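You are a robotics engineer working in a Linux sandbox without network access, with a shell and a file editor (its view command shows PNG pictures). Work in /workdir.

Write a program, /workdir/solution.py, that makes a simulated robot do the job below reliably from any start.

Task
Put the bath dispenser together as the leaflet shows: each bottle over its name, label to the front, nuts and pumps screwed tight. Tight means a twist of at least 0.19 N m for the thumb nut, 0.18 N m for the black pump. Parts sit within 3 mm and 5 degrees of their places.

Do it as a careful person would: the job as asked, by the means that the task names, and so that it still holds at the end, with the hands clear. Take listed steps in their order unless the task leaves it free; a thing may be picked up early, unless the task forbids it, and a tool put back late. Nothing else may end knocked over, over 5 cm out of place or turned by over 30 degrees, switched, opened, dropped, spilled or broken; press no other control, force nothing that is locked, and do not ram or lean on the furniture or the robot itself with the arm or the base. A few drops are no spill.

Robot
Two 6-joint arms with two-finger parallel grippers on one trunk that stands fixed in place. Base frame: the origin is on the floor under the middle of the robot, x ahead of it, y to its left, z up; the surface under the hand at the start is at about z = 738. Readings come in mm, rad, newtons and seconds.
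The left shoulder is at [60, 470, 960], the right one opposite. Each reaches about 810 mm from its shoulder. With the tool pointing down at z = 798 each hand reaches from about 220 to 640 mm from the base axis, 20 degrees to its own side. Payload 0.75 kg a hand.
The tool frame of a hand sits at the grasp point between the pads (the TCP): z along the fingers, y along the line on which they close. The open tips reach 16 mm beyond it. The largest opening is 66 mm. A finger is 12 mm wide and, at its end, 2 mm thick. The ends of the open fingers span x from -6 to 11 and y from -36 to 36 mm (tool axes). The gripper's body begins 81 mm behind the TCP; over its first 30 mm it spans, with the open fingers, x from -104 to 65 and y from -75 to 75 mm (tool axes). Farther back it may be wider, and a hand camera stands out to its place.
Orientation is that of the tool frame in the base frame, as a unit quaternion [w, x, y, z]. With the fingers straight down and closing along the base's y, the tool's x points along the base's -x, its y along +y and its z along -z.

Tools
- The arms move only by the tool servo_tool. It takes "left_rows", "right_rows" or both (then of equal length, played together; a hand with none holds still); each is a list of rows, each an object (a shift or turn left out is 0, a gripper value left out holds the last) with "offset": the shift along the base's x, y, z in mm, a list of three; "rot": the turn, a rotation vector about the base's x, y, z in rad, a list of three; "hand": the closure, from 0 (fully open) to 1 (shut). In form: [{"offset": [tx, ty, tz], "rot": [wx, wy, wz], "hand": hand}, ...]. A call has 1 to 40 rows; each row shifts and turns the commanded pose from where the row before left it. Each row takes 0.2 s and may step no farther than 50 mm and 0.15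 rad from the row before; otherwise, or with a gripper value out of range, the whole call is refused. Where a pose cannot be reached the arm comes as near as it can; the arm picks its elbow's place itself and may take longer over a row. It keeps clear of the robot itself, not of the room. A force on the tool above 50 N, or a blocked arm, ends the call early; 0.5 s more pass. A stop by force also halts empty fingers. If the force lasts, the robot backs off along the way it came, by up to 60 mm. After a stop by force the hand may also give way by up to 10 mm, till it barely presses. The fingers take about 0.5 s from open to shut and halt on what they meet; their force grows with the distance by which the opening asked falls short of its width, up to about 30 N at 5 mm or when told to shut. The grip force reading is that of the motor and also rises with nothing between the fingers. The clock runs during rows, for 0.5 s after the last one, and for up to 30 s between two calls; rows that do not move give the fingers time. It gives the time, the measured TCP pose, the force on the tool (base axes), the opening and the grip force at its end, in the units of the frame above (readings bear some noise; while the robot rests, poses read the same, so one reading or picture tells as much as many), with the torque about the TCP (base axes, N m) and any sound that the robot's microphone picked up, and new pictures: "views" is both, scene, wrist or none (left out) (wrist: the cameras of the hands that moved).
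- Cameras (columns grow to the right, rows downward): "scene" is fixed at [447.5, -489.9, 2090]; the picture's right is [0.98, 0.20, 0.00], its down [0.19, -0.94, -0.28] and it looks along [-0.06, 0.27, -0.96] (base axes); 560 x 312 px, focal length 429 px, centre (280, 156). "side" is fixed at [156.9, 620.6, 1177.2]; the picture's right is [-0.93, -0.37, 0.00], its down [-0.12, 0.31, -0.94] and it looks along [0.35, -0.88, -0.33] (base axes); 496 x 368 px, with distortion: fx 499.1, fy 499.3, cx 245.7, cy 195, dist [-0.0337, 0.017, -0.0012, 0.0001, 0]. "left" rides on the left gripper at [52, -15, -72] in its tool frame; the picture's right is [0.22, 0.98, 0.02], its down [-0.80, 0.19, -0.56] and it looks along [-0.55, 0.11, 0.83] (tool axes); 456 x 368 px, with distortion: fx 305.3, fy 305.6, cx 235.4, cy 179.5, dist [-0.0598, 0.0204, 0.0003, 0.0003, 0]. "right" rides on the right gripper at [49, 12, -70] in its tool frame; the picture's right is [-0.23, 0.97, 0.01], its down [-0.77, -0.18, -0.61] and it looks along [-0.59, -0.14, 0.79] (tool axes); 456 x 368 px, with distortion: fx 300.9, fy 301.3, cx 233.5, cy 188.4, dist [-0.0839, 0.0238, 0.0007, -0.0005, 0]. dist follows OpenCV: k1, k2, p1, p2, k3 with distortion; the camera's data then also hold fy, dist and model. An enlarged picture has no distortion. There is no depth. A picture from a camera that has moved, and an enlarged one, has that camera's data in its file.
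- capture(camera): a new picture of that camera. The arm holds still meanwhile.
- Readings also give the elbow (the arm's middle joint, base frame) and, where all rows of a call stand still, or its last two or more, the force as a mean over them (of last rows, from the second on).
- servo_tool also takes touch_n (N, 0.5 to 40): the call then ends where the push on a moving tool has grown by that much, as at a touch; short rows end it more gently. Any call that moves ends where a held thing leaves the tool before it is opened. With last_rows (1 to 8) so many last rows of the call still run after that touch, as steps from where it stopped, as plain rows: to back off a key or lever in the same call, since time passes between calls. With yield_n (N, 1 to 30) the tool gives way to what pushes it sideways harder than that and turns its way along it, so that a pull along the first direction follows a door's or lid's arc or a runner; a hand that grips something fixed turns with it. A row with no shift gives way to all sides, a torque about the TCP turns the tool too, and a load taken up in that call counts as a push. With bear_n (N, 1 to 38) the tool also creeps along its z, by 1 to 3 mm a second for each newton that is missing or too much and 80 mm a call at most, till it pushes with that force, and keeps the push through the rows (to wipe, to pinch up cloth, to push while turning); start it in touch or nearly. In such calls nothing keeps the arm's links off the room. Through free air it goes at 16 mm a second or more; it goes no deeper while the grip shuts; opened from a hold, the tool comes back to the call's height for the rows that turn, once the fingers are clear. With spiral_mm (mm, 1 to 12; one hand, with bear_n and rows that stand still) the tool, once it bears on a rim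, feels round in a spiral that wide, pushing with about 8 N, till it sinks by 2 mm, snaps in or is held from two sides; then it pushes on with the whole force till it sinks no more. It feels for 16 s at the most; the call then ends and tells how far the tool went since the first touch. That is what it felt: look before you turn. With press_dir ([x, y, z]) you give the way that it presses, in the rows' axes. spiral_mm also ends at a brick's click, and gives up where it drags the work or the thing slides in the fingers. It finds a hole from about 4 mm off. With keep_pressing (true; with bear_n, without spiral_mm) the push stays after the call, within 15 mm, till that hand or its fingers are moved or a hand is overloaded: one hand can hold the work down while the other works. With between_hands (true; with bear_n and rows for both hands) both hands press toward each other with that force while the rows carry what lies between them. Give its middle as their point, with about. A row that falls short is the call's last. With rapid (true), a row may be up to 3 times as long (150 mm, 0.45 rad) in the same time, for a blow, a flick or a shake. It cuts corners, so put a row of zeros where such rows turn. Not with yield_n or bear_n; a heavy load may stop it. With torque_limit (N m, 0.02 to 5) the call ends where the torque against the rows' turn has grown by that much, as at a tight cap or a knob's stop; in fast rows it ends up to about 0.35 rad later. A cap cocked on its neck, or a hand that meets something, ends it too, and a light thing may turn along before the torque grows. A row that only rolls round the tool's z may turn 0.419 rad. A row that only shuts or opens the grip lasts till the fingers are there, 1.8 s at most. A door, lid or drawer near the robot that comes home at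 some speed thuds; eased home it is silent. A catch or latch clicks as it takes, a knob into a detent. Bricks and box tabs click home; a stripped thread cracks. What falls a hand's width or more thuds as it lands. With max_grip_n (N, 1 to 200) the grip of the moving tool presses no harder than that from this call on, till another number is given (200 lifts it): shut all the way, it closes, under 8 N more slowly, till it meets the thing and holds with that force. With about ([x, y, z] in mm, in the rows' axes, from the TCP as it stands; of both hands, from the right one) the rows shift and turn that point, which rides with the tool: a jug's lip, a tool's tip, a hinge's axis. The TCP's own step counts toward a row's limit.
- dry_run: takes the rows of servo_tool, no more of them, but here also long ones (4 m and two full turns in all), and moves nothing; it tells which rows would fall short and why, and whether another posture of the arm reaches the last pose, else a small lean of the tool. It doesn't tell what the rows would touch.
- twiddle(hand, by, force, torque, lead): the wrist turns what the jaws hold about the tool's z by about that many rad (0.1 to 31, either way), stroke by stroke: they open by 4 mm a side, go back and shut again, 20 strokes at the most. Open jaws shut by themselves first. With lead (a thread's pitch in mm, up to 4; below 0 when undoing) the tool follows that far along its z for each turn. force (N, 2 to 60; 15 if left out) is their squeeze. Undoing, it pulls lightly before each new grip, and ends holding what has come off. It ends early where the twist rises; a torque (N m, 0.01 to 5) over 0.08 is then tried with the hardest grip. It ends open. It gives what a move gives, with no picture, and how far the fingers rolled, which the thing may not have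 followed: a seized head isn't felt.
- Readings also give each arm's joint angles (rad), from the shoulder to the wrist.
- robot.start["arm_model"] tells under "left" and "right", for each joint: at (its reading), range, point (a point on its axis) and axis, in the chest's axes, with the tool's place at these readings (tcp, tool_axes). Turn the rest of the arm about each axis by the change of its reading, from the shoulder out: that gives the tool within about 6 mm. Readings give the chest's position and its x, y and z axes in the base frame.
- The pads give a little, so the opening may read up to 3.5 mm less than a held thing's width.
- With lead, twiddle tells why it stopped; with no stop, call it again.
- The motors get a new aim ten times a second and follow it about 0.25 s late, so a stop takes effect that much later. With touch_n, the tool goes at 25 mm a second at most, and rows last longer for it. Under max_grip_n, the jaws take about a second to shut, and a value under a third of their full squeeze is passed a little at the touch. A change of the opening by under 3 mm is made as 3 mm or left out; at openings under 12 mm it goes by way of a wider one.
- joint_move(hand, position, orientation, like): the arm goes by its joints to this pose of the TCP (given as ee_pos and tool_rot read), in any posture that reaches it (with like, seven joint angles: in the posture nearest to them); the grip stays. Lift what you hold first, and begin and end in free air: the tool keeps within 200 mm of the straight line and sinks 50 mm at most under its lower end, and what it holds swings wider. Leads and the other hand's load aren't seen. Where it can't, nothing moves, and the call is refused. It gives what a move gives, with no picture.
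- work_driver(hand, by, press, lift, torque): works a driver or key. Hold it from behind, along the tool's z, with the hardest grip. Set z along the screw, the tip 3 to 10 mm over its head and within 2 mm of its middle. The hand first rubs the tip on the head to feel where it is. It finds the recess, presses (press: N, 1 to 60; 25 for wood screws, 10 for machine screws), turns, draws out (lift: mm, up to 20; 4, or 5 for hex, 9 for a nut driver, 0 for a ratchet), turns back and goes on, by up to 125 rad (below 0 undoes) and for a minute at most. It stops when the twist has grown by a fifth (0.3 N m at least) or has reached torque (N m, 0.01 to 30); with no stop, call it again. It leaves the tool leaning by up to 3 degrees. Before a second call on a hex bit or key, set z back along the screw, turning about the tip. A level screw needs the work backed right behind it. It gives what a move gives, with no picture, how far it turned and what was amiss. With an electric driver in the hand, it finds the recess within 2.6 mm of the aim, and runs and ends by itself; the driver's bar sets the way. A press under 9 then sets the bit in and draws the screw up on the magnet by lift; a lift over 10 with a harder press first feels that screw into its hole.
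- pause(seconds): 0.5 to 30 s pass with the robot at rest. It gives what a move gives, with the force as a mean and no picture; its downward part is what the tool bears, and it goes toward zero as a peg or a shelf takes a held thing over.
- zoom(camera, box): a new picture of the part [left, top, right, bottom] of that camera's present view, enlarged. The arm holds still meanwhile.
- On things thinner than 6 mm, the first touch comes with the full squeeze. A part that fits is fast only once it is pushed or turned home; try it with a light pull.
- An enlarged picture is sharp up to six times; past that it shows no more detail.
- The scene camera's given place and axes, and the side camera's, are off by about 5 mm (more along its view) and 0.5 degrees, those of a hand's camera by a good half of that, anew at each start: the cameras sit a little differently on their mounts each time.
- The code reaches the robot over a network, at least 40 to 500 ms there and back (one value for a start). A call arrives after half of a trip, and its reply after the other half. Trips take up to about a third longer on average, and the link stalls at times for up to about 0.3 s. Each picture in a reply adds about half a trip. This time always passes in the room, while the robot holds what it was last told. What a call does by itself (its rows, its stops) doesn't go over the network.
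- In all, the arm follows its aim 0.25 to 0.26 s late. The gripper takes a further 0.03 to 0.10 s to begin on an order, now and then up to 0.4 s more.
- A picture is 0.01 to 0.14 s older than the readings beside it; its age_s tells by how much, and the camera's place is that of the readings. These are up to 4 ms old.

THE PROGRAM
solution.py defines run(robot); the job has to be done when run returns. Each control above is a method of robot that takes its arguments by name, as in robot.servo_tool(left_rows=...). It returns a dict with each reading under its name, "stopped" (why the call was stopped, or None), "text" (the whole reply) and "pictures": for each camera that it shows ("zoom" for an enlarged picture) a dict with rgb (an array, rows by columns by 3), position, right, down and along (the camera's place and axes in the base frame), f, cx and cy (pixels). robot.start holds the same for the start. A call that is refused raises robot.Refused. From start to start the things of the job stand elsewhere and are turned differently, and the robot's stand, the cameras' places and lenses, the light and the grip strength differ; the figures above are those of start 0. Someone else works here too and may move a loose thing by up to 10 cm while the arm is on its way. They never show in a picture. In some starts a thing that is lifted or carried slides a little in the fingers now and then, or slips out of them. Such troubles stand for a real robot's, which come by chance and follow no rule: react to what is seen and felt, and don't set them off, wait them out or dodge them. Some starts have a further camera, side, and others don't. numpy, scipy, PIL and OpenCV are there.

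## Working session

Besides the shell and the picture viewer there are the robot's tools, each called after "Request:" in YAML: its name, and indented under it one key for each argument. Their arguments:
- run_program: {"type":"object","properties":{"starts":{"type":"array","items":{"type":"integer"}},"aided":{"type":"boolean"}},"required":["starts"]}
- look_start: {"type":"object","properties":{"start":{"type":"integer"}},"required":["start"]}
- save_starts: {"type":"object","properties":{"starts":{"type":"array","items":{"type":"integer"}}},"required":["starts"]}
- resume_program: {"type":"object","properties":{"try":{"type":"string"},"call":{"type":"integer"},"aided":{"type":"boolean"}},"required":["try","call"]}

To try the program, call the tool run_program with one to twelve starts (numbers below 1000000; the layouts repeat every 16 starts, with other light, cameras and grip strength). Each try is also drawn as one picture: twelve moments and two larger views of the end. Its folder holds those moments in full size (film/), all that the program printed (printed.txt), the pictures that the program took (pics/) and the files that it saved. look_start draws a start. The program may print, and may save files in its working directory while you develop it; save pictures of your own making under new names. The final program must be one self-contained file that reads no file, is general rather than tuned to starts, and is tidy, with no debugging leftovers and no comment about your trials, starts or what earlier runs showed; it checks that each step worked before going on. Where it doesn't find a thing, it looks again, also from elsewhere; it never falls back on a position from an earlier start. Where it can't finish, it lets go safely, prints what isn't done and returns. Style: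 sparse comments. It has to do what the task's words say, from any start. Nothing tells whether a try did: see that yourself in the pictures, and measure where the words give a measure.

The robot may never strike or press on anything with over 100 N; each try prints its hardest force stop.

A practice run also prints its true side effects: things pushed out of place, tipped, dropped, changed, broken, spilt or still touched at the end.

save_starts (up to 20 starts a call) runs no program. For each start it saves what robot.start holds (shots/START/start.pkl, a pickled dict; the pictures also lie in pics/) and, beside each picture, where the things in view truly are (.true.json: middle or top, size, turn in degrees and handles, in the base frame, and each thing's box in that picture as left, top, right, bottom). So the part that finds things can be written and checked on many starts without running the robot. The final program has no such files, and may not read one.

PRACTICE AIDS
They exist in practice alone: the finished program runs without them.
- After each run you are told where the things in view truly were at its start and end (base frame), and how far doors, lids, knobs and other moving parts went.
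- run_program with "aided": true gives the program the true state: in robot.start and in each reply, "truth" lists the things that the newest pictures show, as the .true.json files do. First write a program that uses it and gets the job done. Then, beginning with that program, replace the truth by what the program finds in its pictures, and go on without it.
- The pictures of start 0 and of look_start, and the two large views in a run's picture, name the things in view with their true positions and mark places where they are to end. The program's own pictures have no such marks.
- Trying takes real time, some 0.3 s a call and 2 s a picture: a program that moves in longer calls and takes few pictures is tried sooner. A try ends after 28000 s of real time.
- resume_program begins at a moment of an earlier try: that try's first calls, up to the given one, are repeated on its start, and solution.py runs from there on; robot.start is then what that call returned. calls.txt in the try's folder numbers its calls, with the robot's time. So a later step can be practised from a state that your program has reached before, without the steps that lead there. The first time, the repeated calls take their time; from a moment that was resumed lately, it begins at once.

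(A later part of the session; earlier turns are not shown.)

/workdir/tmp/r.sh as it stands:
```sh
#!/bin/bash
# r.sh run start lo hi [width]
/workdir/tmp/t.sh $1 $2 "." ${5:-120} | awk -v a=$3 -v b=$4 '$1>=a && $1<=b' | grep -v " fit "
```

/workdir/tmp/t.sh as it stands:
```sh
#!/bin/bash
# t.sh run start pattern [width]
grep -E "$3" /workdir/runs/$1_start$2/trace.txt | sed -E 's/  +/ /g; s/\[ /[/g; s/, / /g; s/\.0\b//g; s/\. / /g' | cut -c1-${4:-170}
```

```bash
cd /workdir; tmp/t.sh 028 1003 'LEG|TROUBLE|SEATED|SCREWED|MISS|STAND TURNS|WEIGHT|HAUL|REFOUND|LOST|!!' 170 | head -120
```

```text
106 125 LEG bottle left lean 40 w 49.39 [0 0 86.83] [443.8 92.7 733.28] [528.05 23.34 747.62] tilt [0 0.] margin 8
117 174 WEIGHT 1.34 4.91 35.95
131 190 SEATED bottle [-0.2 -1.7 -0.1 -0.8 -0.1 -0.1]
151 208 LEG bottle left lean 35 w 49.39 [0 0 86.61] [596.49 216.24 733.27] [309.32 30.13 732.04] tilt [0 0.] margin 8
166 235 WEIGHT 2.41 4.91 35.96
175 248 SEATED bottle [2.8 -0.6 1.6 -0.3 -0.5 0.9]
180 252 LEG bottle right lean 25 w 49.39 [0 0 86.04] [308.89 27.99 732.07] [516.64 -47.3 747.63] tilt [0 0.] margin 8
192 277 WEIGHT 3.01 4.91 33.79
205 293 SEATED bottle [0.8 -0.9 -0.3 -0.6 -0.2 -0.1]
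226 321 LEG bottle left lean 0 w 49.39 [0 0 83.99] [497.65 383.9 733.28] [332.73 -11.32 732.04] tilt [0 0.] margin 8
237 344 WEIGHT 2.35 4.91 36.94
246 358 SEATED bottle [1.1 -0.8 1.2 -0.1 -0.3 0 ]
251 362 LEG bottle right lean 0 w 49.39 [0 0 83.99] [333.61 -11.52 732.1 ] [505.29 -117.05 747.59] tilt [0 0.] margin 8
263 388 WEIGHT 2.18 4.91 37.25
277 409 SEATED bottle [0.9 -2 -0.4 -0.4 -0.6 0.2]
297 429 LEG plate right lean 5 w 55.31 [-109.64 -0.43 -1.47] [630.99 -82.15 742.95] [349.89 0.25 733.28] tilt [0 0.] margin 8
316 465 SEATED plate [5.9 -2.6 12.8 -0.4 -0.7 0 ]
321 470 LEG plate right lean 20 w 43.46 [0 0 5.19] [354.21 5.12 733.26] [516.19 -46.9 852.48] tilt [0 0.] margin 8
368 524 SEATED plate [0.9 -0.8 -0.9 0.3 -0 0 ]
384 534 LEG nut right lean 15 w 24.69 [0 0 8.23] [395.54 -229.94 733.28] [365.03 -0 733.28] tilt [0 0.] margin 8
406 580 SEATED nut [0.4 1 -0.8 -0 0.2 0 ]
411 585 LEG nut left lean 15 w 24.69 [0 0 8.23] [363.46 -0.84 733.26] [535.14 72.5 862.92] tilt [0 0.] margin 8
436 625 SEATED nut [0.1 0.1 -0.7 0.1 -0.2 -0.4]
637 985 !! stopped in row 19 (left hand): the torque grew by the amount asked; the commanded pose is now the measured one | 
652 1000 SCREWED nut 1 5.56 [-121.27 17.89 125.85]
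663 1006 LEG nut right lean 5 w 24.69 [0 0 8.06] [491.01 -232.59 733.28] [475.23 -160.77 862.9 ] tilt [0 0.] margin 8
681 1029 locate stand 0 LOST
681 1029 TROUBLE in carry the stand has moved
688 1040 SEATED nut [1.1 0.2 -0.4 0.2 -0 -0.1]
693 1044 TROUBLE the stand has moved
714 1076 REFOUND nut 0.65 3 [491.35 -232.68 740.63] 0 0.56
714 1076 LEG nut right lean 5 w 24.69 [0 0 8.06] [491.37 -232.68 732.72] [475.23 -160.77 862.9 ] tilt [0 0.] margin 8
735 1110 locate stand 0 LOST
735 1110 TROUBLE in carry the stand has moved
742 1121 SEATED nut [1.8 -0.6 -0.2 -0 -0.5 0.5]
747 1125 TROUBLE the stand has moved
768 1155 REFOUND nut 0.61 3 [494.03 -232.3 740.69] 0 0.49
768 1155 LEG nut right lean 5 w 24.69 [0 0 8.06] [494.05 -232.29 732.78] [475.23 -160.77 862.9 ] tilt [0 0.] margin 8
786 1187 locate stand 0 LOST
786 1187 TROUBLE in carry the stand has moved
793 1198 SEATED nut [-0.2 0.6 -0.2 0.2 -0.2 0.2]
798 1202 TROUBLE the stand has moved
819 1233 REFOUND nut 0.62 3 [493.68 -232.07 740.75] 0 0.43
819 1233 LEG nut right lean 5 w 24.69 [0 0 8.06] [493.71 -232.07 732.84] [475.23 -160.77 862.9 ] tilt [0 0.] margin 8
838 1266 locate stand 0 LOST
838 1266 TROUBLE in carry the stand has moved
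845 1276 SEATED nut [1.7 -1.7 -0.1 -0.4 -0.5 -0.4]
850 1281 TROUBLE the stand has moved
871 1312 REFOUND nut 0.46 3 [494.8 -233.42 740.43] 0 0.76
877 1344 REFOUND nut 0.66 3 [495.14 -233.46 740.49] 0 0.7
877 1344 LEG nut right lean 5 w 24.69 [0 0 8.06] [495.12 -233.44 732.58] [475.23 -160.77 862.9 ] tilt [0 0.] margin 8
897 1375 locate stand 0 LOST
897 1375 TROUBLE in carry the stand has moved
904 1385 SEATED nut [-3 -2.9 0.3 -0.4 0.4 0.6]
909 1390 TROUBLE the stand has moved
930 1422 REFOUND nut 0.62 3 [499.04 -232.87 740.62] 0 0.56
930 1422 LEG nut right lean 5 w 24.69 [0 0 8.06] [499.04 -232.85 732.71] [475.23 -160.77 862.9 ] tilt [0 0.] margin 8
950 1456 locate stand 0 LOST
950 1456 TROUBLE in carry the stand has moved
957 1466 SEATED nut [-0.7 0.1 0 0.2 -0.2 -0 ]
962 1471 TROUBLE the stand has moved
983 1501 REFOUND nut 0.46 3 [498.7 -233.61 740.24] 0 0.95
989 1529 REFOUND nut 0.46 3 [498.7 -233.61 740.24] 0 0.95
989 1529 LEG nut right lean 5 w 24.69 [0 0 8.06] [498.71 -233.59 732.33] [475.23 -160.77 862.9 ] tilt [0 0.] margin 8
1007 1559 locate stand 0 LOST
1007 1559 TROUBLE in carry the stand has moved
1014 1570 SEATED nut [2.1 -2.5 -0.6 -0.2 -0.4 0.9]
1019 1574 TROUBLE the stand has moved
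1040 1605 REFOUND nut 0.63 3 [502.71 -231.72 740.71] 0 0.47
1040 1605 LEG nut right lean 5 w 24.69 [0 0 8.06] [502.69 -231.69 732.8 ] [475.23 -160.77 862.9 ] tilt [0 0.] margin 8
1058 1638 locate stand 0 LOST
1058 1638 TROUBLE in carry the stand has moved
1065 1649 SEATED nut [-0.7 -2.4 -0.1 -0.5 -0.1 0.1]
1070 1654 TROUBLE the stand has moved
1091 1685 REFOUND nut 0.57 3 [504.72 -230.83 740.51] 0 0.68
1091 1685 LEG nut right lean 5 w 24.69 [0 0 8.06] [504.72 -230.8 732.6 ] [475.23 -160.77 862.9 ] tilt [0 0.] margin 8
1109 1717 locate stand 0 LOST
1109 1717 TROUBLE in carry the stand has moved
1116 1728 SEATED nut [0.6 -1.7 -0.6 -0.4 -0.4 -0.1]
1121 1732 TROUBLE the stand has moved
1142 1764 REFOUND nut 0.56 3 [506.25 -230.27 740.72] 0 0.46
1142 1764 LEG nut right lean 5 w 24.69 [0 0 8.06] [506.25 -230.24 732.81] [475.23 -160.77 862.9 ] tilt [0 0.] margin 8
1161 1797 locate stand 0 LOST
1161 1797 TROUBLE in carry the stand has moved
1168 1808 SEATED nut [0.7 -0.3 -0.4 -0.2 -0.5 -0.2]
1173 1812 TROUBLE the stand has moved
1194 1843 REFOUND nut 0.55 3 [505.97 -230.14 740.81] 0 0.38
1194 1843 LEG nut right lean 5 w 24.69 [0 0 8.06] [505.97 -230.11 732.9 ] [475.23 -160.77 862.9 ] tilt [0 0.] margin 8
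1212 1876 locate stand 0 LOST
1212 1876 TROUBLE in carry the stand has moved
1219 1887 SEATED nut [0.2 -2.2 -0.3 -0.2 -0.2 0.1]
1224 1891 TROUBLE the stand has moved
1245 1921 REFOUND nut 0.57 3 [507.64 -229.58 740.28] 0 0.91
1245 1921 LEG nut right lean 5 w 24.69 [0 0 8.06] [507.65 -229.56 732.37] [475.23 -160.77 862.9 ] tilt [0 0.] margin 8
1263 1953 locate stand 0 LOST
1263 1953 TROUBLE in carry the stand has moved
1270 1964 SEATED nut [-0.6 -0.3 -0.5 -0.6 -0.1 -0 ]
1275 1968 TROUBLE the stand has moved
1296 1997 REFOUND nut 0.44 3 [507.88 -230.21 744.8 ] 180 3.63
1302 2026 REFOUND nut 0.44 3 [507.88 -230.21 744.8 ] 180 3.63
1311 2057 REFOUND nut 0.67 3 [508.31 -229.15 740.23] 0 0.95
1311 2057 LEG nut right lean 5 w 24.69 [0 0 8.06] [508.32 -229.17 732.32] [475.23 -160.77 862.9 ] tilt [0 0.] margin 8
1329 2088 locate stand 0 LOST
1329 2088 TROUBLE in carry the stand has moved
1336 2099 SEATED nut [1.6 3 0.4 0.8 -0 0.1]
1341 2103 TROUBLE the stand has moved
1362 2132 REFOUND nut 0.52 3 [510.62 -230.23 740.22] 0 0.96
1362 2132 LEG nut right lean 0 w 24.69 [0 0 7.94] [510.64 -230.24 732.31] [475.23 -160.77 862.9 ] tilt [0 0.] margin 8
1370 2157 TROUBLE something is under the hand
1391 2194 REFOUND nut 0.44 3 [510.59 -230.2 744.9 ] 180 3.72
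1397 2223 REFOUND nut 0.45 3 [510.59 -230.18 745.3 ] 180 4.13
1397 2223 LEG nut right lean -179 w 24.69 [-0.01 0 9.38] [510.6 -230.16 753.21] [305.02 15.02 749.08] tilt [180 180.] margin 8
1417 2268 SEATED nut [3.9 -3 -4.1 0.4 0.4 0.6]
1422 2272 LEG nut left lean 135 w 24.69 [-0.48 -0.22 10.41] [304.68 19.48 753.27] [371.86 3.93 745.81] tilt [179 90.] margin 8
1444 2347 SEATED nut [1 -1.6 -1 0.2 0.4 0.4]
1449 2351 LEG nut left lean -45 w 24.69 [-0.5 -0.18 9.35] [375.54 0.07 745.53] [290.03 75 733.28] tilt [91 0.] margin 8
1472 2388 SEATED nut [0.4 -0.3 -4.2 -0.6 0.9 0.5]
1477 2392 LEG nut right lean 5 w 24.69 [0 0 8.06] [291.35 74.42 733.26] [509.58 -151.03 862.92] tilt [0 0.] margin 8
1504 2436 SEATED nut [0.2 -1.1 -5.7 -0.7 0 0.6]
1568 2584 !! stopped in row 7 (right hand): the torque grew by the amount asked; the commanded pose is now the measured one | 
```

View /workdir/runs/028_start1003/film.png

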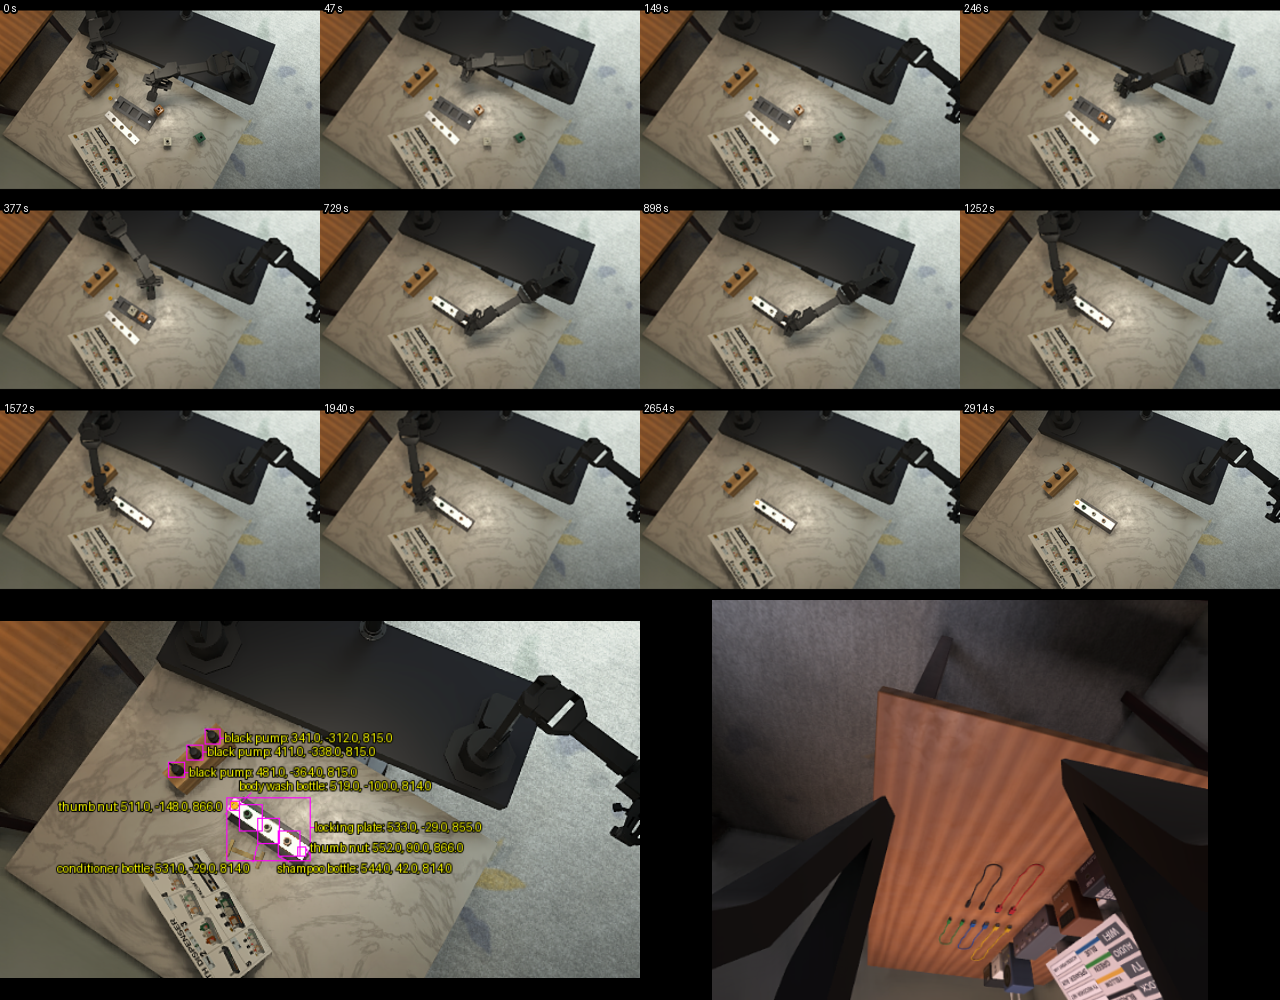

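```bash
cd /workdir && tmp/r.sh 028 1003 436 682 170 | grep -E 'stroke|locate stand|locate nut|check|fit stand' | awk '/locate nut/{s=$0; next} {if(s!="" && /stroke/){split(s,a,"locate nut"); print $0 " ||" a[2]} else print $0; s=""}' | cut -c1-190
```

```text
452 649 stroke nut left 101 of 100 0 False tw -0.14 w 24.6 z 131.31  || 0.95 [0 -0.3 -0.2 -0 0 0 ]
459 665 stroke nut left 100 of 100 0 False tw 0.05 w 24.3 z 131.43  || 0.96 [-0.3 0.6 0.4 0 0 0 ]
472 686 stroke nut left 101 of 100 0 False tw -0.11 w 23.1 z 131.05  || 0.95 [0.2 -0.4 -0.1 -0 0 -0 ]
481 701 stroke nut left 100 of 100 0 False tw -0.1 w 23.7 z 130.74  || 0.95 [-0.7 0.9 -0 -0 -0 -0 ]
488 714 stroke nut left 101 of 100 0 False tw -0.11 w 24.6 z 130.6  || 0.96 [-0.5 -0 0.1 0 -0 0 ]
496 729 stroke nut left 100 of 100 0 False tw 0.01 w 24.3 z 130.4  || 0.96 [1.7 -0.7 0.1 -0 0 0 ]
506 746 stroke nut left 100 of 100 0 False tw -0.03 w 23.4 z 129.9  || 0.96 [0.1 1.4 -0.2 -0 -0 -0 ]
519 766 stroke nut left 101 of 100 0 False tw -0.06 w 23.4 z 129.51  || 0.96 [-1 0 -0.1 -0 -0 -0 ]
527 783 stroke nut left 101 of 100 0 False tw -0.03 w 24.3 z 129.34  || 0.95 [0.1 0.4 0.1 0 0 0 ]
538 801 stroke nut left 100 of 100 0 False tw -0.08 w 24.6 z 129.25  || 0.95 [1.1 0.2 0.2 -0 0 0 ]
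545 816 stroke nut left 100 of 100 0 False tw 0.06 w 23.7 z 128.87  || 0.95 [-1.2 0.7 -0.1 -0 -0 -0 ]
553 832 stroke nut left 100 of 100 0 False tw -0.06 w 23.1 z 128.56  || 0.95 [0.1 0.3 -0 0 -0 0 ]
560 847 stroke nut left 101 of 100 0 False tw -0.11 w 24 z 128.35  || 0.95 [1.6 -0.7 0.1 0 0 0 ]
569 862 stroke nut left 101 of 100 0 False tw -0.16 w 24.6 z 128.05  || 0.95 [0.3 0.2 -0 -0 0 -0 ]
577 878 stroke nut left 100 of 100 0 False tw -0.02 w 24 z 127.52  || 0.94 [-0.3 0.5 -0.2 0 -0 0 ]
588 898 stroke nut left 101 of 100 0 False tw -0.08 w 22.8 z 127.33  || 0.96 [-0.2 -1.1 0.1 -0 0 -0 ]
595 912 stroke nut left 100 of 100 0 False tw -0.1 w 24 z 127.12  || 0.94 [-0.5 0.3 0.1 -0 0 0 ]
605 932 stroke nut left 101 of 100 0 False tw -0.13 w 24.6 z 126.95  || 0.95 [0 1.2 0.1 0 -0 -0 ]
621 958 stroke nut left 100 of 100 0 False tw -0.05 w 24.3 z 126.52  || 0.95 [-0.7 -0.1 -0.1 0 -0 0 ]
637 985 stroke nut left 87 of 100 0 True tw -0.38 w 22.8 z 126.19  || 0.93 [1.1 0.1 -0 0 0 0 ]
646 994 locate stand 0.34 [-1.8 -12.5 0 0 -0 -4.7]
649 996 locate stand 0.32 [-0 -0.8 0 0 -0 0.3]
650 997 stroke nut left 6 of 40 1 False tw 0.33 w 24.6 z 125.86 15 18 33
663 1006 check stand 0.29 0.23 [0.4 -0.9 0 -0 -0 0.3]
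663 1006 check block 0.8 0.79 [-0.1 -0 0 -0 -0 0 ]
663 1006 check pump 0.63 0.63 [0 0 0 -0 -0 -0.1]
663 1006 check pump 0.63 0.64 [0 0 0 -0 -0 0.]
663 1006 check pump 0.62 0.62 [-0 -0 -0 -0 -0 0.]
663 1006 check nut 0.32 0.33 [0 0 -0 -0 0 -0.3]
681 1029 locate stand 0 LOST
```

```bash
cd /workdir && tmp/r.sh 028 1003 1500 1704 170 | grep -E 'stroke|locate stand|locate nut|check|TROUBLE|REFOUND' | cut -c1-170 | head -70
```

```text
1509 2440 locate nut 0.67 [-0.6 -3.3 -0 0 0 1.3]
1511 2448 locate nut 0.74 [1.3 3 -1.4 -0 0 -0 ]
1513 2448 locate stand 0.57 [1 -0.5 0 0 0 -0.2]
1517 2461 stroke nut right 215 of 215 0 False tw 0.04 w 24.6 z 130.07 
1521 2467 locate nut 0.84 [0.4 1.5 -4 -0 0 -0 ]
1524 2480 stroke nut right 215 of 215 0 False tw 0.05 w 24.6 z 125.46 
1528 2486 locate nut 0.85 [0.3 -0.1 -0 -0 -0 0 ]
1531 2499 stroke nut right 215 of 215 0 False tw 0.02 w 23.1 z 124.81 
1535 2505 locate nut 0.83 [-0.4 0.5 0 -0 0 -0 ]
1538 2517 stroke nut right 215 of 215 0 False tw 0.03 w 23.4 z 124.21 
1542 2522 locate nut 0.84 [0.4 0.1 -0.2 0 0 -0 ]
1545 2534 stroke nut right 215 of 215 0 False tw 0.07 w 24.3 z 123.38 
1549 2540 locate nut 0.85 [-0.3 -0.3 0.2 -0 -0 0 ]
1553 2552 stroke nut right 215 of 215 0 False tw 0.01 w 24.6 z 122.97 
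1557 2558 locate nut 0.86 [0 0.6 -0.3 -0 0 -0 ]
1560 2572 stroke nut right 215 of 215 0 False tw 0.07 w 23.7 z 122.05 
1564 2578 locate nut 0.84 [-0.1 -0.7 0.4 -0 0 0 ]
1568 2584 stroke nut right 25 of 215 0 True tw -0.13 w 23.1 z 121.87 
1572 2589 locate nut 0.84 [0.8 0.4 -0.3 -0 0 0 ]
1575 2592 locate stand 0.65 [-0.6 -2 0 0 0 -1 ]
1587 2604 stroke nut right 40 of 40 1 False tw -0 w 24.6 z 121.52 5 5 6 2 5 3 3 1 1 2 9 -0
1591 2609 locate nut 0.85 [0.4 -0.2 -0 0 -0 0 ]
1594 2625 stroke nut right 215 of 215 0 False tw 0.03 w 24.3 z 121.4 
1598 2631 locate nut 0.83 [0.1 0.1 0.2 -0 0 -0 ]
1601 2640 stroke nut right 95 of 215 0 True tw -0.04 w 23.1 z 121.01 
1605 2643 locate nut 0 LOST
1605 2643 TROUBLE the nut has left its thread
1620 2654 check stand 0.64 0.61 [-1.5 2.5 0 0 0 1.1]
1620 2654 locate stand 0.64 [-1.5 2.5 0 0 0 1.1]
1620 2654 check block 0.79 0.79 [-0.1 -0 0 -0 -0 0 ]
1620 2654 check pump 0.64 0.63 [0 0 0 -0 -0 -0.1]
1620 2654 check pump 0.64 0.63 [0 -0 0 -0 -0 0.]
1620 2654 check pump 0.63 0.62 [-0 -0 0 -0 -0 0.1]
1629 2688 REFOUND nut 0.3 3 [544.43 -180.35 764.6 ] 173.71 0
1638 2708 REFOUND nut 0.3 3 [544.43 -180.35 764.6 ] 173.71 0
1650 2742 REFOUND nut 0.34 3 [453.51 -154.27 769.65] 91.19 0
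1661 2787 REFOUND nut 0.34 3 [453.51 -154.27 769.65] 91.19 0
1675 2838 REFOUND nut 0.35 3 [533.97 -349.92 759.2 ] 90.03 0
1687 2869 REFOUND nut 0.35 3 [533.97 -349.92 759.2 ] 90.03 0
1696 2894 REFOUND nut 0.35 3 [533.97 -349.92 759.2 ] 90.03 0
1696 2894 TROUBLE the nut cannot be found
```

```bash
cd /workdir && cat src/d_vision.py src/e_find.py
```

```text
# ---------------------------------------------------------------- fitting shapes to pictures

STANDING = np.array([8, 8, 0.15, 0.0005, 0.0005, 0.15, 0])
UNTURNED = np.array([8, 8, 0.15, 0.0005, 0.0005, 0.008, 0])
LOOSE = np.array([8, 8, 8, 0.15, 0.15, 0.15, 0])
IN_HAND = np.array([1.5, 0.3, 1.0, 0.01, 0.05, 0.005, 0])
SLIPPED = np.array([6, 0.5, 4, 0.015, 0.12, 0.01, 0])
RISING, GROWING = np.eye(7)[2] * 3, np.eye(7)[6] * 0.02


def seen_edges(view, thing, others):
    points, along = thing.outline(view.eye)
    keep = view.shows(points)
    for other in [thing] + others:
        if keep.any():
            keep[keep] = ~other.hides(points[keep], view.eye, -0.3 if other is thing else 0.8)
    return points[keep], along[keep]


def find_edges(view, points, along, reach):
    """For each point: the direction across its edge, how far off the seen edge lies, and a weight."""
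    across = unit(np.cross(along, points - view.eye))
    pixel = np.median(view.depth(points)) / view.f
    reach = max(reach, 1.2 * pixel)
    step = max(reach / 8, 0.5 * pixel)
    n = int(2 * reach / step) + 3
    offsets = np.arange(-n, n + 1) * step
    grid = (points[:, None, None] + along[:, None, None] * np.linspace(-1.2, 1.2, 5)[:, None, None]
            + across[:, None, None] * offsets[:, None])
    profile = view.smooth_at(view.pixels(grid).reshape(len(points), -1, 2), 0.6 * step / pixel).reshape(grid.shape).mean(1)
    slope = norm(profile[:, 2:] - profile[:, :-2])
    left, middle, right = slope[:, :-2], slope[:, 1:-1], slope[:, 2:]
    worth = np.sqrt(middle) * (middle > left) * (middle >= right) * np.exp(-0.5 * (offsets[2:-2] / reach) ** 2)
    pick = np.arange(len(points)), worth.argmax(1)
    fraction = (right - left)[pick] / np.maximum(2 * (2 * middle - left - right)[pick], 1e-6)
    strength = middle[pick] * (worth[pick] > 0)
    grain = 4 * np.percentile(slope, 30) + 0.5
    return across, offsets[2:-2][pick[1]] + step * np.clip(fraction, -1, 1), strength ** 2 / (strength ** 2 + grain ** 2)


def fit(thing, views, others, spread, pivot=None, reaches=(3, 3, 2, 1.4, 1, 0.6, 0.4)):
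    """Moves a thing onto its edges in the views; spread tells how freely it shifts, turns and grows
    in the pivot's frame. Returns the share of the edge points that were found, and their number."""
    pivot = pose(thing.place) if pivot is None else pivot
    held, scale, total = inv(pivot) @ thing.T, thing.scale, np.zeros(7)
    prior = np.diag(1 / np.maximum(spread, 1e-6) ** 2)
    for reach in reaches:
        rows = []
        for view in views:
            points, along = seen_edges(view, thing, others)
            if len(points) > 5:
                across, off, weight = find_edges(view, points, along, reach)
                slopes = np.c_[across @ pivot[:3, :3], np.cross(points - pivot[:3, 3], across) @ pivot[:3, :3],
                               ((points - thing.place) * across).sum(1)]
                rows.append((slopes, off, weight))
        if not rows:
            return 0.0, 0
        slopes, off, weight = map(np.concatenate, zip(*rows))
        step = np.zeros(7)
        for _ in range(4):
            w = weight / (1 + (2 * (off - slopes @ step) / reach) ** 2) / max(reach, 0.6) ** 2
            step = np.linalg.solve(slopes.T @ (slopes * w[:, None]) + prior, slopes.T @ (w * off) - prior @ total)
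        total += step
        thing.T, thing.scale = pivot @ pose(total[:3], rot(total[3:6])) @ held, scale * (1 + total[6])
    return float(np.mean(weight * (np.abs(off - slopes @ step) < 0.7))), len(off)
# ---------------------------------------------------------------- finding things

class Finder:
    """Slides the outline of a thing, as seen from above, over the edges of a view."""
    CELL, DIRECTIONS = 2, 12
    CORNER, CELLS = np.array([200, -590]), np.array([290, 560])

    def __init__(self, view, table):
        self.view, self.channels, self.maps, self.rim = view, cv2.split(view.smooth(0.7)), {}, 0
        x, y, w, h = cv2.boundingRect(view.flattened(view.valid, self.CORNER, self.CELLS, table, self.CELL)[1].astype(np.uint8))
        low = np.maximum((x - 30, y - 30), 0)
        self.corner, self.cells = self.CORNER + self.CELL * low, np.minimum((x + w + 30, y + h + 30), self.CELLS) - low

    def edges(self, z):
        if z not in self.maps:
            size, doubled = self.cells + 2 * self.rim, 0
            for channel in self.channels:
                flat, valid = self.view.flattened(channel, self.corner - self.rim * self.CELL, size * self.CELL, z)
                gx, gy = cv2.Sobel(flat, -1, 1, 0, scale=1 / 8), cv2.Sobel(flat, -1, 0, 1, scale=1 / 8)
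                doubled += np.dstack([gx * gx - gy * gy, 2 * gx * gy])
            doubled *= (cv2.erode(valid.astype(np.uint8), np.ones((7, 7))) / (norm(doubled) + 25))[..., None]
            doubled = (blur(doubled, 1.3) - 0.7 * blur(doubled, 5))[::self.CELL, ::self.CELL]
            self.maps[z] = [(doubled @ (100 * level(2 * PI * i / self.DIRECTIONS)[:2])).round().astype(np.int8)
                            for i in range(self.DIRECTIONS)]
        return self.maps[z]

    def scores(self, thing):
        eye = thing.place + 3000 * Z
        points, along = thing.outline(eye)
        use = np.flatnonzero(~thing.hides(points, eye) & (np.abs(along[:, 2]) < 0.5))
        use = use[::len(use) // 110 + 1]
        cells = (points[use, :2] / self.CELL).round().astype(int) + self.rim
        ways = ((heading(along[use].T) / PI + 0.5) * self.DIRECTIONS).round().astype(int) % self.DIRECTIONS
        total = np.zeros(self.cells[::-1], np.int16)
        for (i, j), way, z in zip(cells, ways, 4 * (points[use, 2] / 4).round()):
            total += self.edges(z)[way][j:j + self.cells[1], i:i + self.cells[0]]
        return total / np.float32(100 * len(use))

    def search(self, variants, count, allowed=None):
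        """The best places for any of the variants (things at x = y = 0), as pairs of score and thing."""
        best, which = np.full(self.cells[::-1], -1, np.float32), np.zeros(self.cells[::-1], int)
        self.rim = int(max(norm(variant.surface()[:, :2]).max() for variant in variants) / self.CELL) + 12
        for n, variant in enumerate(variants):
            scores = self.scores(variant)
            which[scores > best] = n
            best = np.maximum(best, scores)
        self.maps.clear()
        peaks = np.argwhere(best == cv2.dilate(best, np.ones((11, 11))))
        found = []
        for j, i in sorted(peaks, key=lambda peak: -best[tuple(peak)])[:600]:
            variant = variants[which[j, i]]
            thing = variant.at(shifted(variant.T, np.r_[self.corner + self.CELL * np.array([i, j]), 0]))
            if allowed is None or allowed(thing):
                found.append((float(best[j, i]), thing))
            if len(found) == count:
                break
        return found


# In degrees: the range and step of the yaws of a standing thing; the tilts and rolls of a fallen one.
YAWS = dict(stand=(180, 1.5), plate=(180, 1.5), block=(180, 2), bottle=(90, 6), nut=(12, 12), pump=(360, 8))
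FALLS = dict(bottle=((0, 20, 45, 70, 90, 110), (0, 45)), plate=((0, 15, 25, 38), (-45, 0, 45)),
             nut=((0, 38, 90, 180), (0,)), pump=((0, 30, 60, 90, 115, 180), range(0, 360, 60)))


def standing(kind, z, scale):
    return [Thing(kind, pose(Z * z, rot(Z * yaw)), scale) for yaw in np.radians(np.arange(0, *YAWS[kind]))]


def fallen(part, z, tilt):
    yaws, axis = np.radians(np.arange(0, 360, YAWS[part.kind][1])), X if part.kind == 'plate' else Z
    rolled = [part.resting(rot(Y * np.radians(tilt)) @ rot(axis * np.radians(roll)), z) for roll in FALLS[part.kind][1]]
    return [thing.at(pose(R=rot(Z * yaw)) @ thing.T) for thing in rolled for yaw in yaws]


def nearest_views(thing, views, count=5):
    points = thing.surface()
    return sorted(views, key=lambda view: -view.shows(points).mean() / norm(view.eye - thing.place))[:count]


def overlaps(thing, others):
    return any(np.mean(a.distance(b.core()) < (1 if a.kind == 'plate' else -4)) > 0.06
               for other in others for a, b in ((thing, other), (other, thing)))


def candidates(finder, variants, count, others, views, spread, allowed=lambda thing: True):
    """Things fitted to the overview, each with a rating, the best first."""
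    rated = []
    for score, thing in finder.search(variants, count, lambda t: allowed(t) and not overlaps(t, others)):
        shares = [fit(thing, [finder.view], others, spread, reaches=(3, 2, 1.4, 1))[0]]
        if views:
            shares.append(fit(thing.at(thing.T), nearest_views(thing, views), others, spread / 10, reaches=(2, 1.4, 1))[0])
        rated.append((score + 2 * np.mean(shares), thing))
    return sorted(rated, key=lambda pair: -pair[0])


def find_rest(plate, views, others):
    """The rest, of which only the ends stick out under the plate."""
    def support(rest):
        share, count = fit(rest, views, others, STANDING / 2 + GROWING, reaches=(5, 4, 3, 2, 1.4, 1))
        return (share - 0.25) * count

    trials = itertools.product((-4, 4), np.arange(-0.6, 0.61, 0.1), (0.97, 1.07, 1.17))
    return max((Thing('rest', plate.T @ pose(Y * y, rot(Z * yaw)), scale) for y, yaw, scale in trials), key=support)


def find_all(overview, views, table):
    """The stand, the parts and what holds them: from the overview, or else from the hands' pictures."""
    things = []

    def take(count, variants, spread=STANDING, **options):
        wanted = len(things) + count
        for view in [overview] + views:
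            for rating, thing in candidates(Finder(view, table), variants, count + 5, things, views, spread, **options):
                trace('candidate', view.name, thing.kind, rating, thing.place)  #D
                if rating > (0.95 if view is overview else 1.15) and not overlaps(thing, things):
                    things.append(thing)
                if len(things) == wanted:
                    return things[-1]
        raise Failed(f'a {variants[0].kind} was not found')

    stand = take(1, sum([standing('stand', table, k) for k in np.arange(0.88, 1.13, 0.03)], []), STANDING + GROWING)
    fit(stand, [overview] + nearest_views(stand, views, 10), [], STANDING + GROWING, reaches=(2, 1.4, 1, 1))
    k = stand.scale
    take(3, standing('bottle', table, k))
    plate = take(1, standing('plate', table + REST_TOP, k), STANDING + RISING)
    block = take(1, standing('block', table, k))
    take(3, standing('pump', table + BLOCK_TOP * k, k), allowed=lambda t: np.all(np.abs(block.local(t.place)[:2]) < (95, 12)))
    things.append(find_rest(plate, [overview] + nearest_views(plate, views, 2), things))
    take(2, standing('nut', table, k))
    return things


class Tracker:
    """Finds the whole pose of a part that may have fallen, lie or lean anyhow."""

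    def __init__(self, part, others, table):
        self.part, self.others, self.table = part, others, table
        self.random = np.random.default_rng(0)

    def gap(self, thing):
        """How far the thing floats over all that could bear it, or lies in the table."""
        points = thing.surface()
        height = points[:, 2].min() - self.table
        return max(-height, min([height] + [other.distance(points).min() for other in self.others]), 0)

    def discord(self, thing, view):
        """How far the colour at a pose is from the part's own."""
        off = norm(hue_of(thing, view) - self.part.hue) - 0.08 - 0.2 * norm(self.part.hue)
        return np.clip(2 * off, 0, 0.4) * (view.name == 'scene')

    def clash(self, thing):
        """How much of the thing lies in another one, or is another one."""
        points = thing.core()[::3]
        gaps = np.min([other.distance(points) for other in self.others], 0)
        return max(np.mean(gaps < -4) - 0.2, np.mean(gaps < 2) - 0.55, 0)

    def rated(self, T, views):
        thing = self.part.at(T)
        spread = LOOSE if len(views) > 1 else LOOSE * (1, 1, 0.02, 0.3, 0.3, 1, 1)
        share, count = fit(thing, views, self.others, spread, pose(thing.middle()), (5, 4, 3, 2, 1.4, 1, 0.6))
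        floating = max(self.gap(thing) - (3 if len(views) > 1 else 20), 0)
        remote = max(norm((np.abs(thing.middle()) - SHOULDER)[:2]) - 725, 0)
        leaning = abs(np.sin(2 * tilt_of(thing.T)))
        doubt = 0.01 * floating + 0.004 * remote + 0.07 * leaning + self.clash(thing) + self.discord(thing, views[0])
        return share * count / (count + 15 * len(views)) - doubt, thing

    def best(self, poses, views):
        return sorted((self.rated(T, views) for T in poses), key=lambda pair: -pair[0])

    def leads(self, view, searched, heights):
        """Groups of poses that fit the searched part of one view at about the same spot, the likeliest first."""
        finder, found = Finder(searched, self.table), []
        for z, tilt in itertools.product(heights, FALLS[self.part.kind][0]):
            found += finder.search(fallen(self.part, self.table + z, tilt), 3,
                                   lambda t: self.discord(t, view) < 0.3 and self.clash(t) < 0.4)
        found = self.best([self.part.T, self.part.noted] + [thing.T for _, thing in found], [view])
        while found and found[0][0] > 0.2:
            ray, size = unit(found[0][1].middle() - view.eye), np.ptp(self.part.core(), axis=0).max()
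            near = [norm(np.cross(thing.middle() - view.eye, ray)) < 0.5 * size for _, thing in found]
            trace('lead', view.name, found[0][0], found[0][1].middle(), np.degrees(tilt_of(found[0][1].T)), sum(near))  #D
            yield [thing for _, thing in itertools.compress(found, near)]
            found = list(itertools.compress(found, np.logical_not(near)))

    def settled(self, lead, views):
        """The best pose and its rating, from guesses along the first view's line of sight and from shaking them."""
        deeper = [shifted(t.T, by * unit(t.middle() - views[0].eye)) for t in lead[:24] for by in (-14, 14)]
        found = self.best([t.T for t in lead] + deeper, views)
        for size in 0.5, 0.3, 0.15, 0.05:
            shaken = [shifted(turned(t.T, self.random.normal(0, size, 3) * 15 / self.radii(t) @ t.T[:3, :3].T, t.middle()),
                              self.random.normal(0, 3, 3)) for _, t in found[:4] * 5]
            found = sorted(found[:4] + self.best(shaken, views), key=lambda pair: -pair[0])
        rating, thing = found[0]
        for up in Z, -Z:
            if thing.T[:3, 2] @ up > np.cos(1.2 / self.radii(thing).max()):
                thing.T = turned(thing.T, aligning(thing.T[:3, 2], up), thing.middle())
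        return rating, thing.T

    @staticmethod
    def radii(thing):
        extent = np.ptp(thing.local(thing.core()), axis=0) / 2
        return np.hypot(np.roll(extent, 1), np.roll(extent, 2))


# ---------------------------------------------------------------- reading labels and name tags

def front_patches(thing, xs, y, zs, views, others):
    """The colours of a grid on a thing's front from each view that shows it, with the view's sharpness."""
    grid = thing.point(np.stack(np.broadcast_arrays(xs, y, zs[:, None]), -1))
    points = grid[::3, ::3].reshape(-1, 3)
    for view in views:
        facing = -unit(view.eye - points.mean(0)) @ thing.T[:3, 1]
        if facing > 0.1 and view.shows(points).all() and not any(t.hides(points, view.eye, 1).any() for t in others):
            yield sample(view.rgb, view.pixels(grid)).astype(float), min(facing * view.f / view.depth(points).mean(), 1)


def label_signs(bottle, views, others):
    """For each quarter turn: the evidence that it brings the label to the bottle's front."""
    zs, signs = np.arange(39.0, 94), np.zeros(4)
    shading = np.vander((zs - 66) / 28, 3)
    for quarter in range(4):
        face = bottle.at(bottle.T @ pose(R=rot(Z * quarter * PI / 2)))
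        for patch, sharpness in front_patches(face, np.arange(-12.0, 13), -25, zs, views, others):
            profile, fits = np.log(patch.mean((1, 2)) + 5), []
            for shift in np.arange(-4.8, 5, 0.6):
                lines = sum(ink * np.exp(-0.5 * (zs - z - shift) ** 2 / (size ** 2 + 0.5 / sharpness ** 2))
                            for z, size, ink in LABEL_LINES)
                terms = np.c_[-lines, shading]
                weights = np.linalg.lstsq(terms, profile, rcond=None)[0]
                fits.append(weights[0] / (np.std(profile - terms @ weights) + 0.008))
            trace('label', quarter, sharpness, max(fits))  #D
            signs[quarter] += max(sharpness - 0.13, 0) * np.clip(max(fits) - 3, -1.5, 2)
    return signs


def hue(colours):
    logs = np.log(np.reshape(colours, (-1, 3)) + 8)
    return np.median(logs - logs.mean(1, keepdims=True), axis=0)


def hue_of(part, view):
    if part.kind != 'bottle':
        return hue(view.colours(np.split(part.core(), 2)[1]))
    rim = level(np.arange(0, 2 * PI, 0.1))
    rim *= 21 / np.abs(rim).max(1, keepdims=True)
    return hue(view.colours(part.point(np.concatenate([rim + z * Z for z in (99, 102, 105)]))))


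def assign(seen, known):
    """For each seen hue the index of the known one that it is; one may be unseen."""
    seen, known = np.array(seen), np.array(known)
    if np.isnan(seen[:, 0]).sum() > 1:
        raise Failed('the name tags cannot be read')
    return min(itertools.permutations(range(len(known))), key=lambda order: np.nansum((seen - known[list(order)]) ** 2))


def tag_hues(stand, x, views, others):
    """The hue of a name tag against the slate, from each view that shows it."""
    patches = front_patches(stand, x + np.arange(-24.0, 25, 2), -45, np.arange(13.0, 38), views, others)
    return [hue(patch[:14]) - hue(patch[20:]) for patch, _ in patches]
```

```bash
cd /workdir && tmp/t.sh 028 1006 'LEG|TROUBLE|SEATED|SCREWED|MISS|STAND TURNS|HAUL|REFOUND|LOST|!!|PECK pump' 170 | head -70
```

```text
109 141 LEG bottle left lean 0 w 46.92 [0 0 79.94] [513.81 211.63 734.62] [294.11 45.12 733.45] tilt [0 0.] margin 8
129 211 SEATED bottle [-0.9 0.5 0.8 0.2 0.3 -0.1]
134 217 LEG bottle right lean 15 w 46.92 [0 0 81.26] [294.48 47.45 733.51] [546.81 -78.36 748.38] tilt [0 0.] margin 8
162 269 SEATED bottle [0.3 -1.5 0.2 -1 -1.1 -0 ]
188 315 LEG bottle left lean 55 w 21.58 [0 0 111.32] [671.17 30.33 734.34] [301.5 -62.16 733.45] tilt [0 0.] margin 8
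199 344 HAUL 2.21 [-26.97 147.56 -0 ]
210 370 SEATED bottle [-1.1 -1.6 2.9 -0 0.6 0.3]
215 375 LEG bottle right lean 0 w 46.92 [0 0 79.94] [305.94 -63.26 733.48] [526.04 -142.52 748.38] tilt [0 0.] margin 8
255 446 SEATED bottle [1.2 -0.5 0.7 -1.8 -2.6 0.2]
276 467 LEG bottle right lean 10 w 46.92 [0 0 80.85] [397.21 0.65 734.62] [505.07 -206.76 748.52] tilt [0 0.] margin 8
302 522 SEATED bottle [1.5 -0.7 -1.2 -0 -0.7 -0 ]
323 548 LEG nut right lean 10 w 23.46 [0 0 7.95] [471.1 -347.4 734.62] [290.03 -75 734.63] tilt [0 0.] margin 8
344 597 SEATED nut [1.5 -1.9 -0.9 -0.1 -0.1 0.1]
361 609 LEG plate right lean 0 w 52.55 [-104.15 0 -1.69] [593.99 -246.39 747.65] [409.9 0.23 734.63] tilt [0 0.] margin 8
383 667 SEATED plate [4.5 -6.8 12.2 -0.8 -0.6 -1.5]
388 672 LEG plate right lean 5 w 41.29 [0 0 3.94] [417.33 2.88 734.52] [525.89 -142.43 848.15] tilt [0 0.] margin 8
407 698 locate stand 0 LOST
407 698 TROUBLE in carry the stand has moved
414 713 SEATED plate [2.4 0.8 -0.2 0.1 -0.3 0.2]
419 717 TROUBLE the stand has moved
442 788 REFOUND plate 0.59 3 [417.79 4.79 737.09] 0 0.32
442 788 LEG plate right lean -5 w 41.29 [0 0 3.94] [417.69 5.03 734.31] [551.16 -142.48 848.19] tilt [0 0.] margin 8
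476 873 SEATED plate [-0.7 -0.6 -1 0 0.5 0.3]
493 884 LEG nut right lean 35 w 23.46 [0 0 8.01] [290.83 -72.89 734.64] [596.52 -37.14 858.04] tilt [0 0.] margin 8
525 948 SEATED nut [0.4 -0.1 1.9 0 0 0.2]
751 1358 MISS nut 29
784 1414 !! stopped in row 11 (right hand): the torque grew by the amount asked; the commanded pose is now the measured one | 
802 1434 SCREWED nut 1 5.83 [-123.21 -2.59 124.96]
814 1439 LEG nut right lean 0 w 23.46 [0 0 7.69] [407.94 -201.29 734.62] [505.51 -247.75 858.16] tilt [0 0.] margin 8
840 1482 SEATED nut [-0.6 -0.6 -1 -0.4 0.5 0 ]
917 1682 !! stopped in row 38 (right hand): the torque grew by the amount asked; the commanded pose is now the measured one | 
933 1701 SCREWED nut 1 5.35 [122.81 -0.21 125.68]
945 1706 LEG pump right lean 30 w 30.03 [0 0 9.01] [384.04 -422.5 833.15] [576.95 -80.36 863.78] tilt [0 0.] margin 8
967 1756 PECK pump 99.1 [0 0.] True [-0.3 0.9 -6.8 0.6 0.3 -0.1]
975 1766 PECK pump 10.6 [0 0.] True [-0.4 0.1 -5.7 0.3 0.2 -0.3]
977 1769 SEATED pump [0.4 0.1 -0.7 0.5 0.4 -0.5]
1051 1944 !! stopped in row 27 (right hand): the torque grew by the amount asked; the commanded pose is now the measured one | 
1112 2056 !! stopped in row 20 (right hand): the torque grew by the amount asked; the commanded pose is now the measured one | 
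1158 2102 SCREWED pump 1 1.76 [-72.16 -0.35 131.72]
1170 2107 LEG pump right lean 15 w 30.03 [0 0 8.97] [451.96 -442.03 833.15] [551.08 -143.02 863.88] tilt [0 0.] margin 8
1197 2159 PECK pump 99.1 [0 0.] True [0.4 -0.4 -5.1 -0.2 0.4 -0.2]
1211 2187 PECK pump 10.6 [0 0.] True [2.9 1.3 -2.7 0.6 -0.5 -0.3]
1212 2188 SEATED pump [2.5 1.2 7.4 0.6 -0.4 -0.2]
1217 2193 LEG pump right lean 15 w 30.03 [0 0 8.97] [556.39 -140.45 871.12] [550.43 -142.71 863.82] tilt [1 0.] margin 8
1231 2215 TROUBLE in carry the pump cannot be set down as it is held
1231 2215 TROUBLE the pump cannot be set down as it is held
1261 2286 REFOUND pump 0.35 3 [514.51 -457.8 862.99] 0 0
1267 2310 REFOUND pump 0.56 3 [681.81 -168.15 747.64] 96.94 1.24
1267 2310 TROUBLE the pump is out of reach
1286 2377 REFOUND pump 0.61 3 [681.69 -167.97 747.51] 96.98 1.43
1286 2377 TROUBLE the pump is out of reach
1305 2447 REFOUND pump 0.6 3 [681.92 -168.15 747.27] 96.71 1.29
1305 2447 TROUBLE the pump is out of reach
1324 2517 REFOUND pump 0.61 3 [681.94 -168.07 747.32] 96.94 1.47
1324 2517 TROUBLE the pump is out of reach
1343 2586 REFOUND pump 0.6 3 [681.74 -168.11 747.39] 96.89 1.31
1343 2586 TROUBLE the pump is out of reach
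1362 2654 REFOUND pump 0.6 3 [681.66 -168.05 747.83] 97.33 0.99
1362 2654 TROUBLE the pump is out of reach
1381 2723 REFOUND pump 0.6 3 [681.89 -168.25 747.4 ] 96.97 1.37
1381 2723 TROUBLE the pump is out of reach
1400 2791 REFOUND pump 0.61 3 [681.84 -168.05 747.47] 96.78 1.3
1400 2791 TROUBLE the pump is out of reach
1419 2858 REFOUND pump 0.6 3 [681.68 -167.9 747.69] 97.58 1.23
1419 2858 TROUBLE the pump is out of reach
1438 2925 REFOUND pump 0.61 3 [681.64 -168.12 747.77] 97.06 1
1438 2925 TROUBLE the pump is out of reach
1457 2991 REFOUND pump 0.62 3 [681.75 -168.15 747.62] 96.97 1.08
1457 2991 TROUBLE the pump is out of reach
1476 3058 REFOUND pump 0.6 3 [681.74 -168.11 747.88] 96.74 0.84
```

```bash
cd /workdir && tmp/r.sh 028 1006 1195 1240 170 | grep -v '  fit' | cut -c1-170; echo; tmp/r.sh 028 1006 300 425 170 | grep -E 'stand|LEG|SEATED|gripped|LOW' | grep -v '  fit' | cut -c1-170
```

```text
1195 2156 settle 0.3 -3.3
1196 2157 lower 5.4 owed 0.2 [-19.4 -11.2 -5.9]
1197 2159 lower -1.1 owed 0.5 [-1.7 -0.9 2.3]
1197 2159 PECK pump 99.1 [0 0.] True [0.4 -0.4 -5.1 -0.2 0.4 -0.2]
1200 2162 locate pump 0.8 [0.1 -0.3 -0 -0.3 0.7 0 ]
1202 2162 locate stand 0.66 [-0 0.1 -0.1 -0 -0 -0 ]
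1202 2162 settle 1.2 -9.8
1203 2166 settle 1.7 2
1204 2167 settle 0.2 0.6
1205 2169 lower 3.7 owed 2.3 [1.4 0.8 4.7]
1206 2170 lower 3.6 owed 7.4 [-7.4 -5.5 6.6]
1207 2171 lower 3.4 owed 12.4 [-8 -5.9 10.8]
1208 2175 stir 2 0.85 [1.5 0.94]
1209 2179 stir 3.2 0.75 [1.04 0.71]
1210 2183 stir 4.4 0.52 [1.23 0.59]
1211 2187 stir 5.6 -0.17 [1.87 1.15]
1211 2187 PECK pump 10.6 [0 0.] True [2.9 1.3 -2.7 0.6 -0.5 -0.3]
1212 2188 lower 19.4 owed 8.1 [-4.9 -3.9 7.6]
1212 2188 SEATED pump [2.5 1.2 7.4 0.6 -0.4 -0.2]
1217 2193 locate pump 0.68 [6.3 1 7.3 0.5 -0.3 -7.1]
1217 2193 LEG pump right lean 15 w 30.03 [0 0 8.97] [556.39 -140.45 871.12] [550.43 -142.71 863.82] tilt [1 0.] margin 8
1221 2198 locate pump 0.92 [-4.6 -1.7 1 -3.1 8 -5.3]
1224 2203 locate pump 0.94 [0.2 0.1 -0.1 0.2 -0.1 -0.1]
1224 2203 settle 1.7 -10.7
1225 2206 settle 1.9 -0.4
1225 2206 settle 2.2 -8.4
1226 2207 settle 0.6 -2.7
1227 2208 settle 1 1.6
1228 2210 gripped pump 27.6 30.03 [-0.4 -0.3 1.5 -0.1 0.3 0.1]
1231 2215 locate pump 0.74 [1.5 0.4 0.6 3.4 -10.9 0.1]
1231 2215 TROUBLE in carry the pump cannot be set down as it is held
1231 2215 TROUBLE the pump cannot be set down as it is held
1232 2215 spy pic#470 []
1233 2218 lower 256.2 owed 3.8 [4.8 3.6 4.6]
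1234 2220 lower 249.3 owed 4.8 [0.9 1 3.7]
1235 2221 lower 239.3 owed 2.8 [-18.1 -11 -5.1]
1236 2223 lower 232 owed 3.6 [5.9 3.9 4.5]
1237 2224 lower 224.8 owed 4.3 [-15.5 -10.7 -2.8]
1238 2226 lower 220.7 owed 8.3 [-18.1 -11.8 -0.4]
1239 2227 lower 220.5 owed 16.1 [-14.8 -9.8 7.3]
1240 2229 lower 220.6 owed 24.1 [-0.6 -0.9 18 ]

302 522 SEATED bottle [1.5 -0.7 -1.2 -0 -0.7 -0 ]
323 548 check stand 0.59 0.64 [0.1 -0.1 0 0 0 0 ]
323 548 LEG nut right lean 10 w 23.46 [0 0 7.95] [471.1 -347.4 734.62] [290.03 -75 734.63] tilt [0 0.] margin 8
334 579 gripped nut 22.8 23.46 [0.1 1.5 0.5 -0.6 0.1 0.2]
337 581 LOW 28
344 597 SEATED nut [1.5 -1.9 -0.9 -0.1 -0.1 0.1]
361 609 check stand 0.59 0.59 [0.1 -0.1 0 0 0 0 ]
361 609 LEG plate right lean 0 w 52.55 [-104.15 0 -1.69] [593.99 -246.39 747.65] [409.9 0.23 734.63] tilt [0 0.] margin 8
371 642 gripped plate 49.7 52.55 [0.1 0.1 0.2 -0.3 -0.2 -0.4]
374 644 LOW None
383 667 SEATED plate [4.5 -6.8 12.2 -0.8 -0.6 -1.5]
388 672 LEG plate right lean 5 w 41.29 [0 0 3.94] [417.33 2.88 734.52] [525.89 -142.43 848.15] tilt [0 0.] margin 8
399 689 gripped plate 40.6 41.29 [-3.2 1.8 -0.2 0.2 -0.2 -0.8]
402 691 LOW 18
407 698 locate stand 0 LOST
407 698 TROUBLE in carry the stand has moved
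407 698 LOW 20
414 713 SEATED plate [2.4 0.8 -0.2 0.1 -0.3 0.2]
419 717 TROUBLE the stand has moved
```

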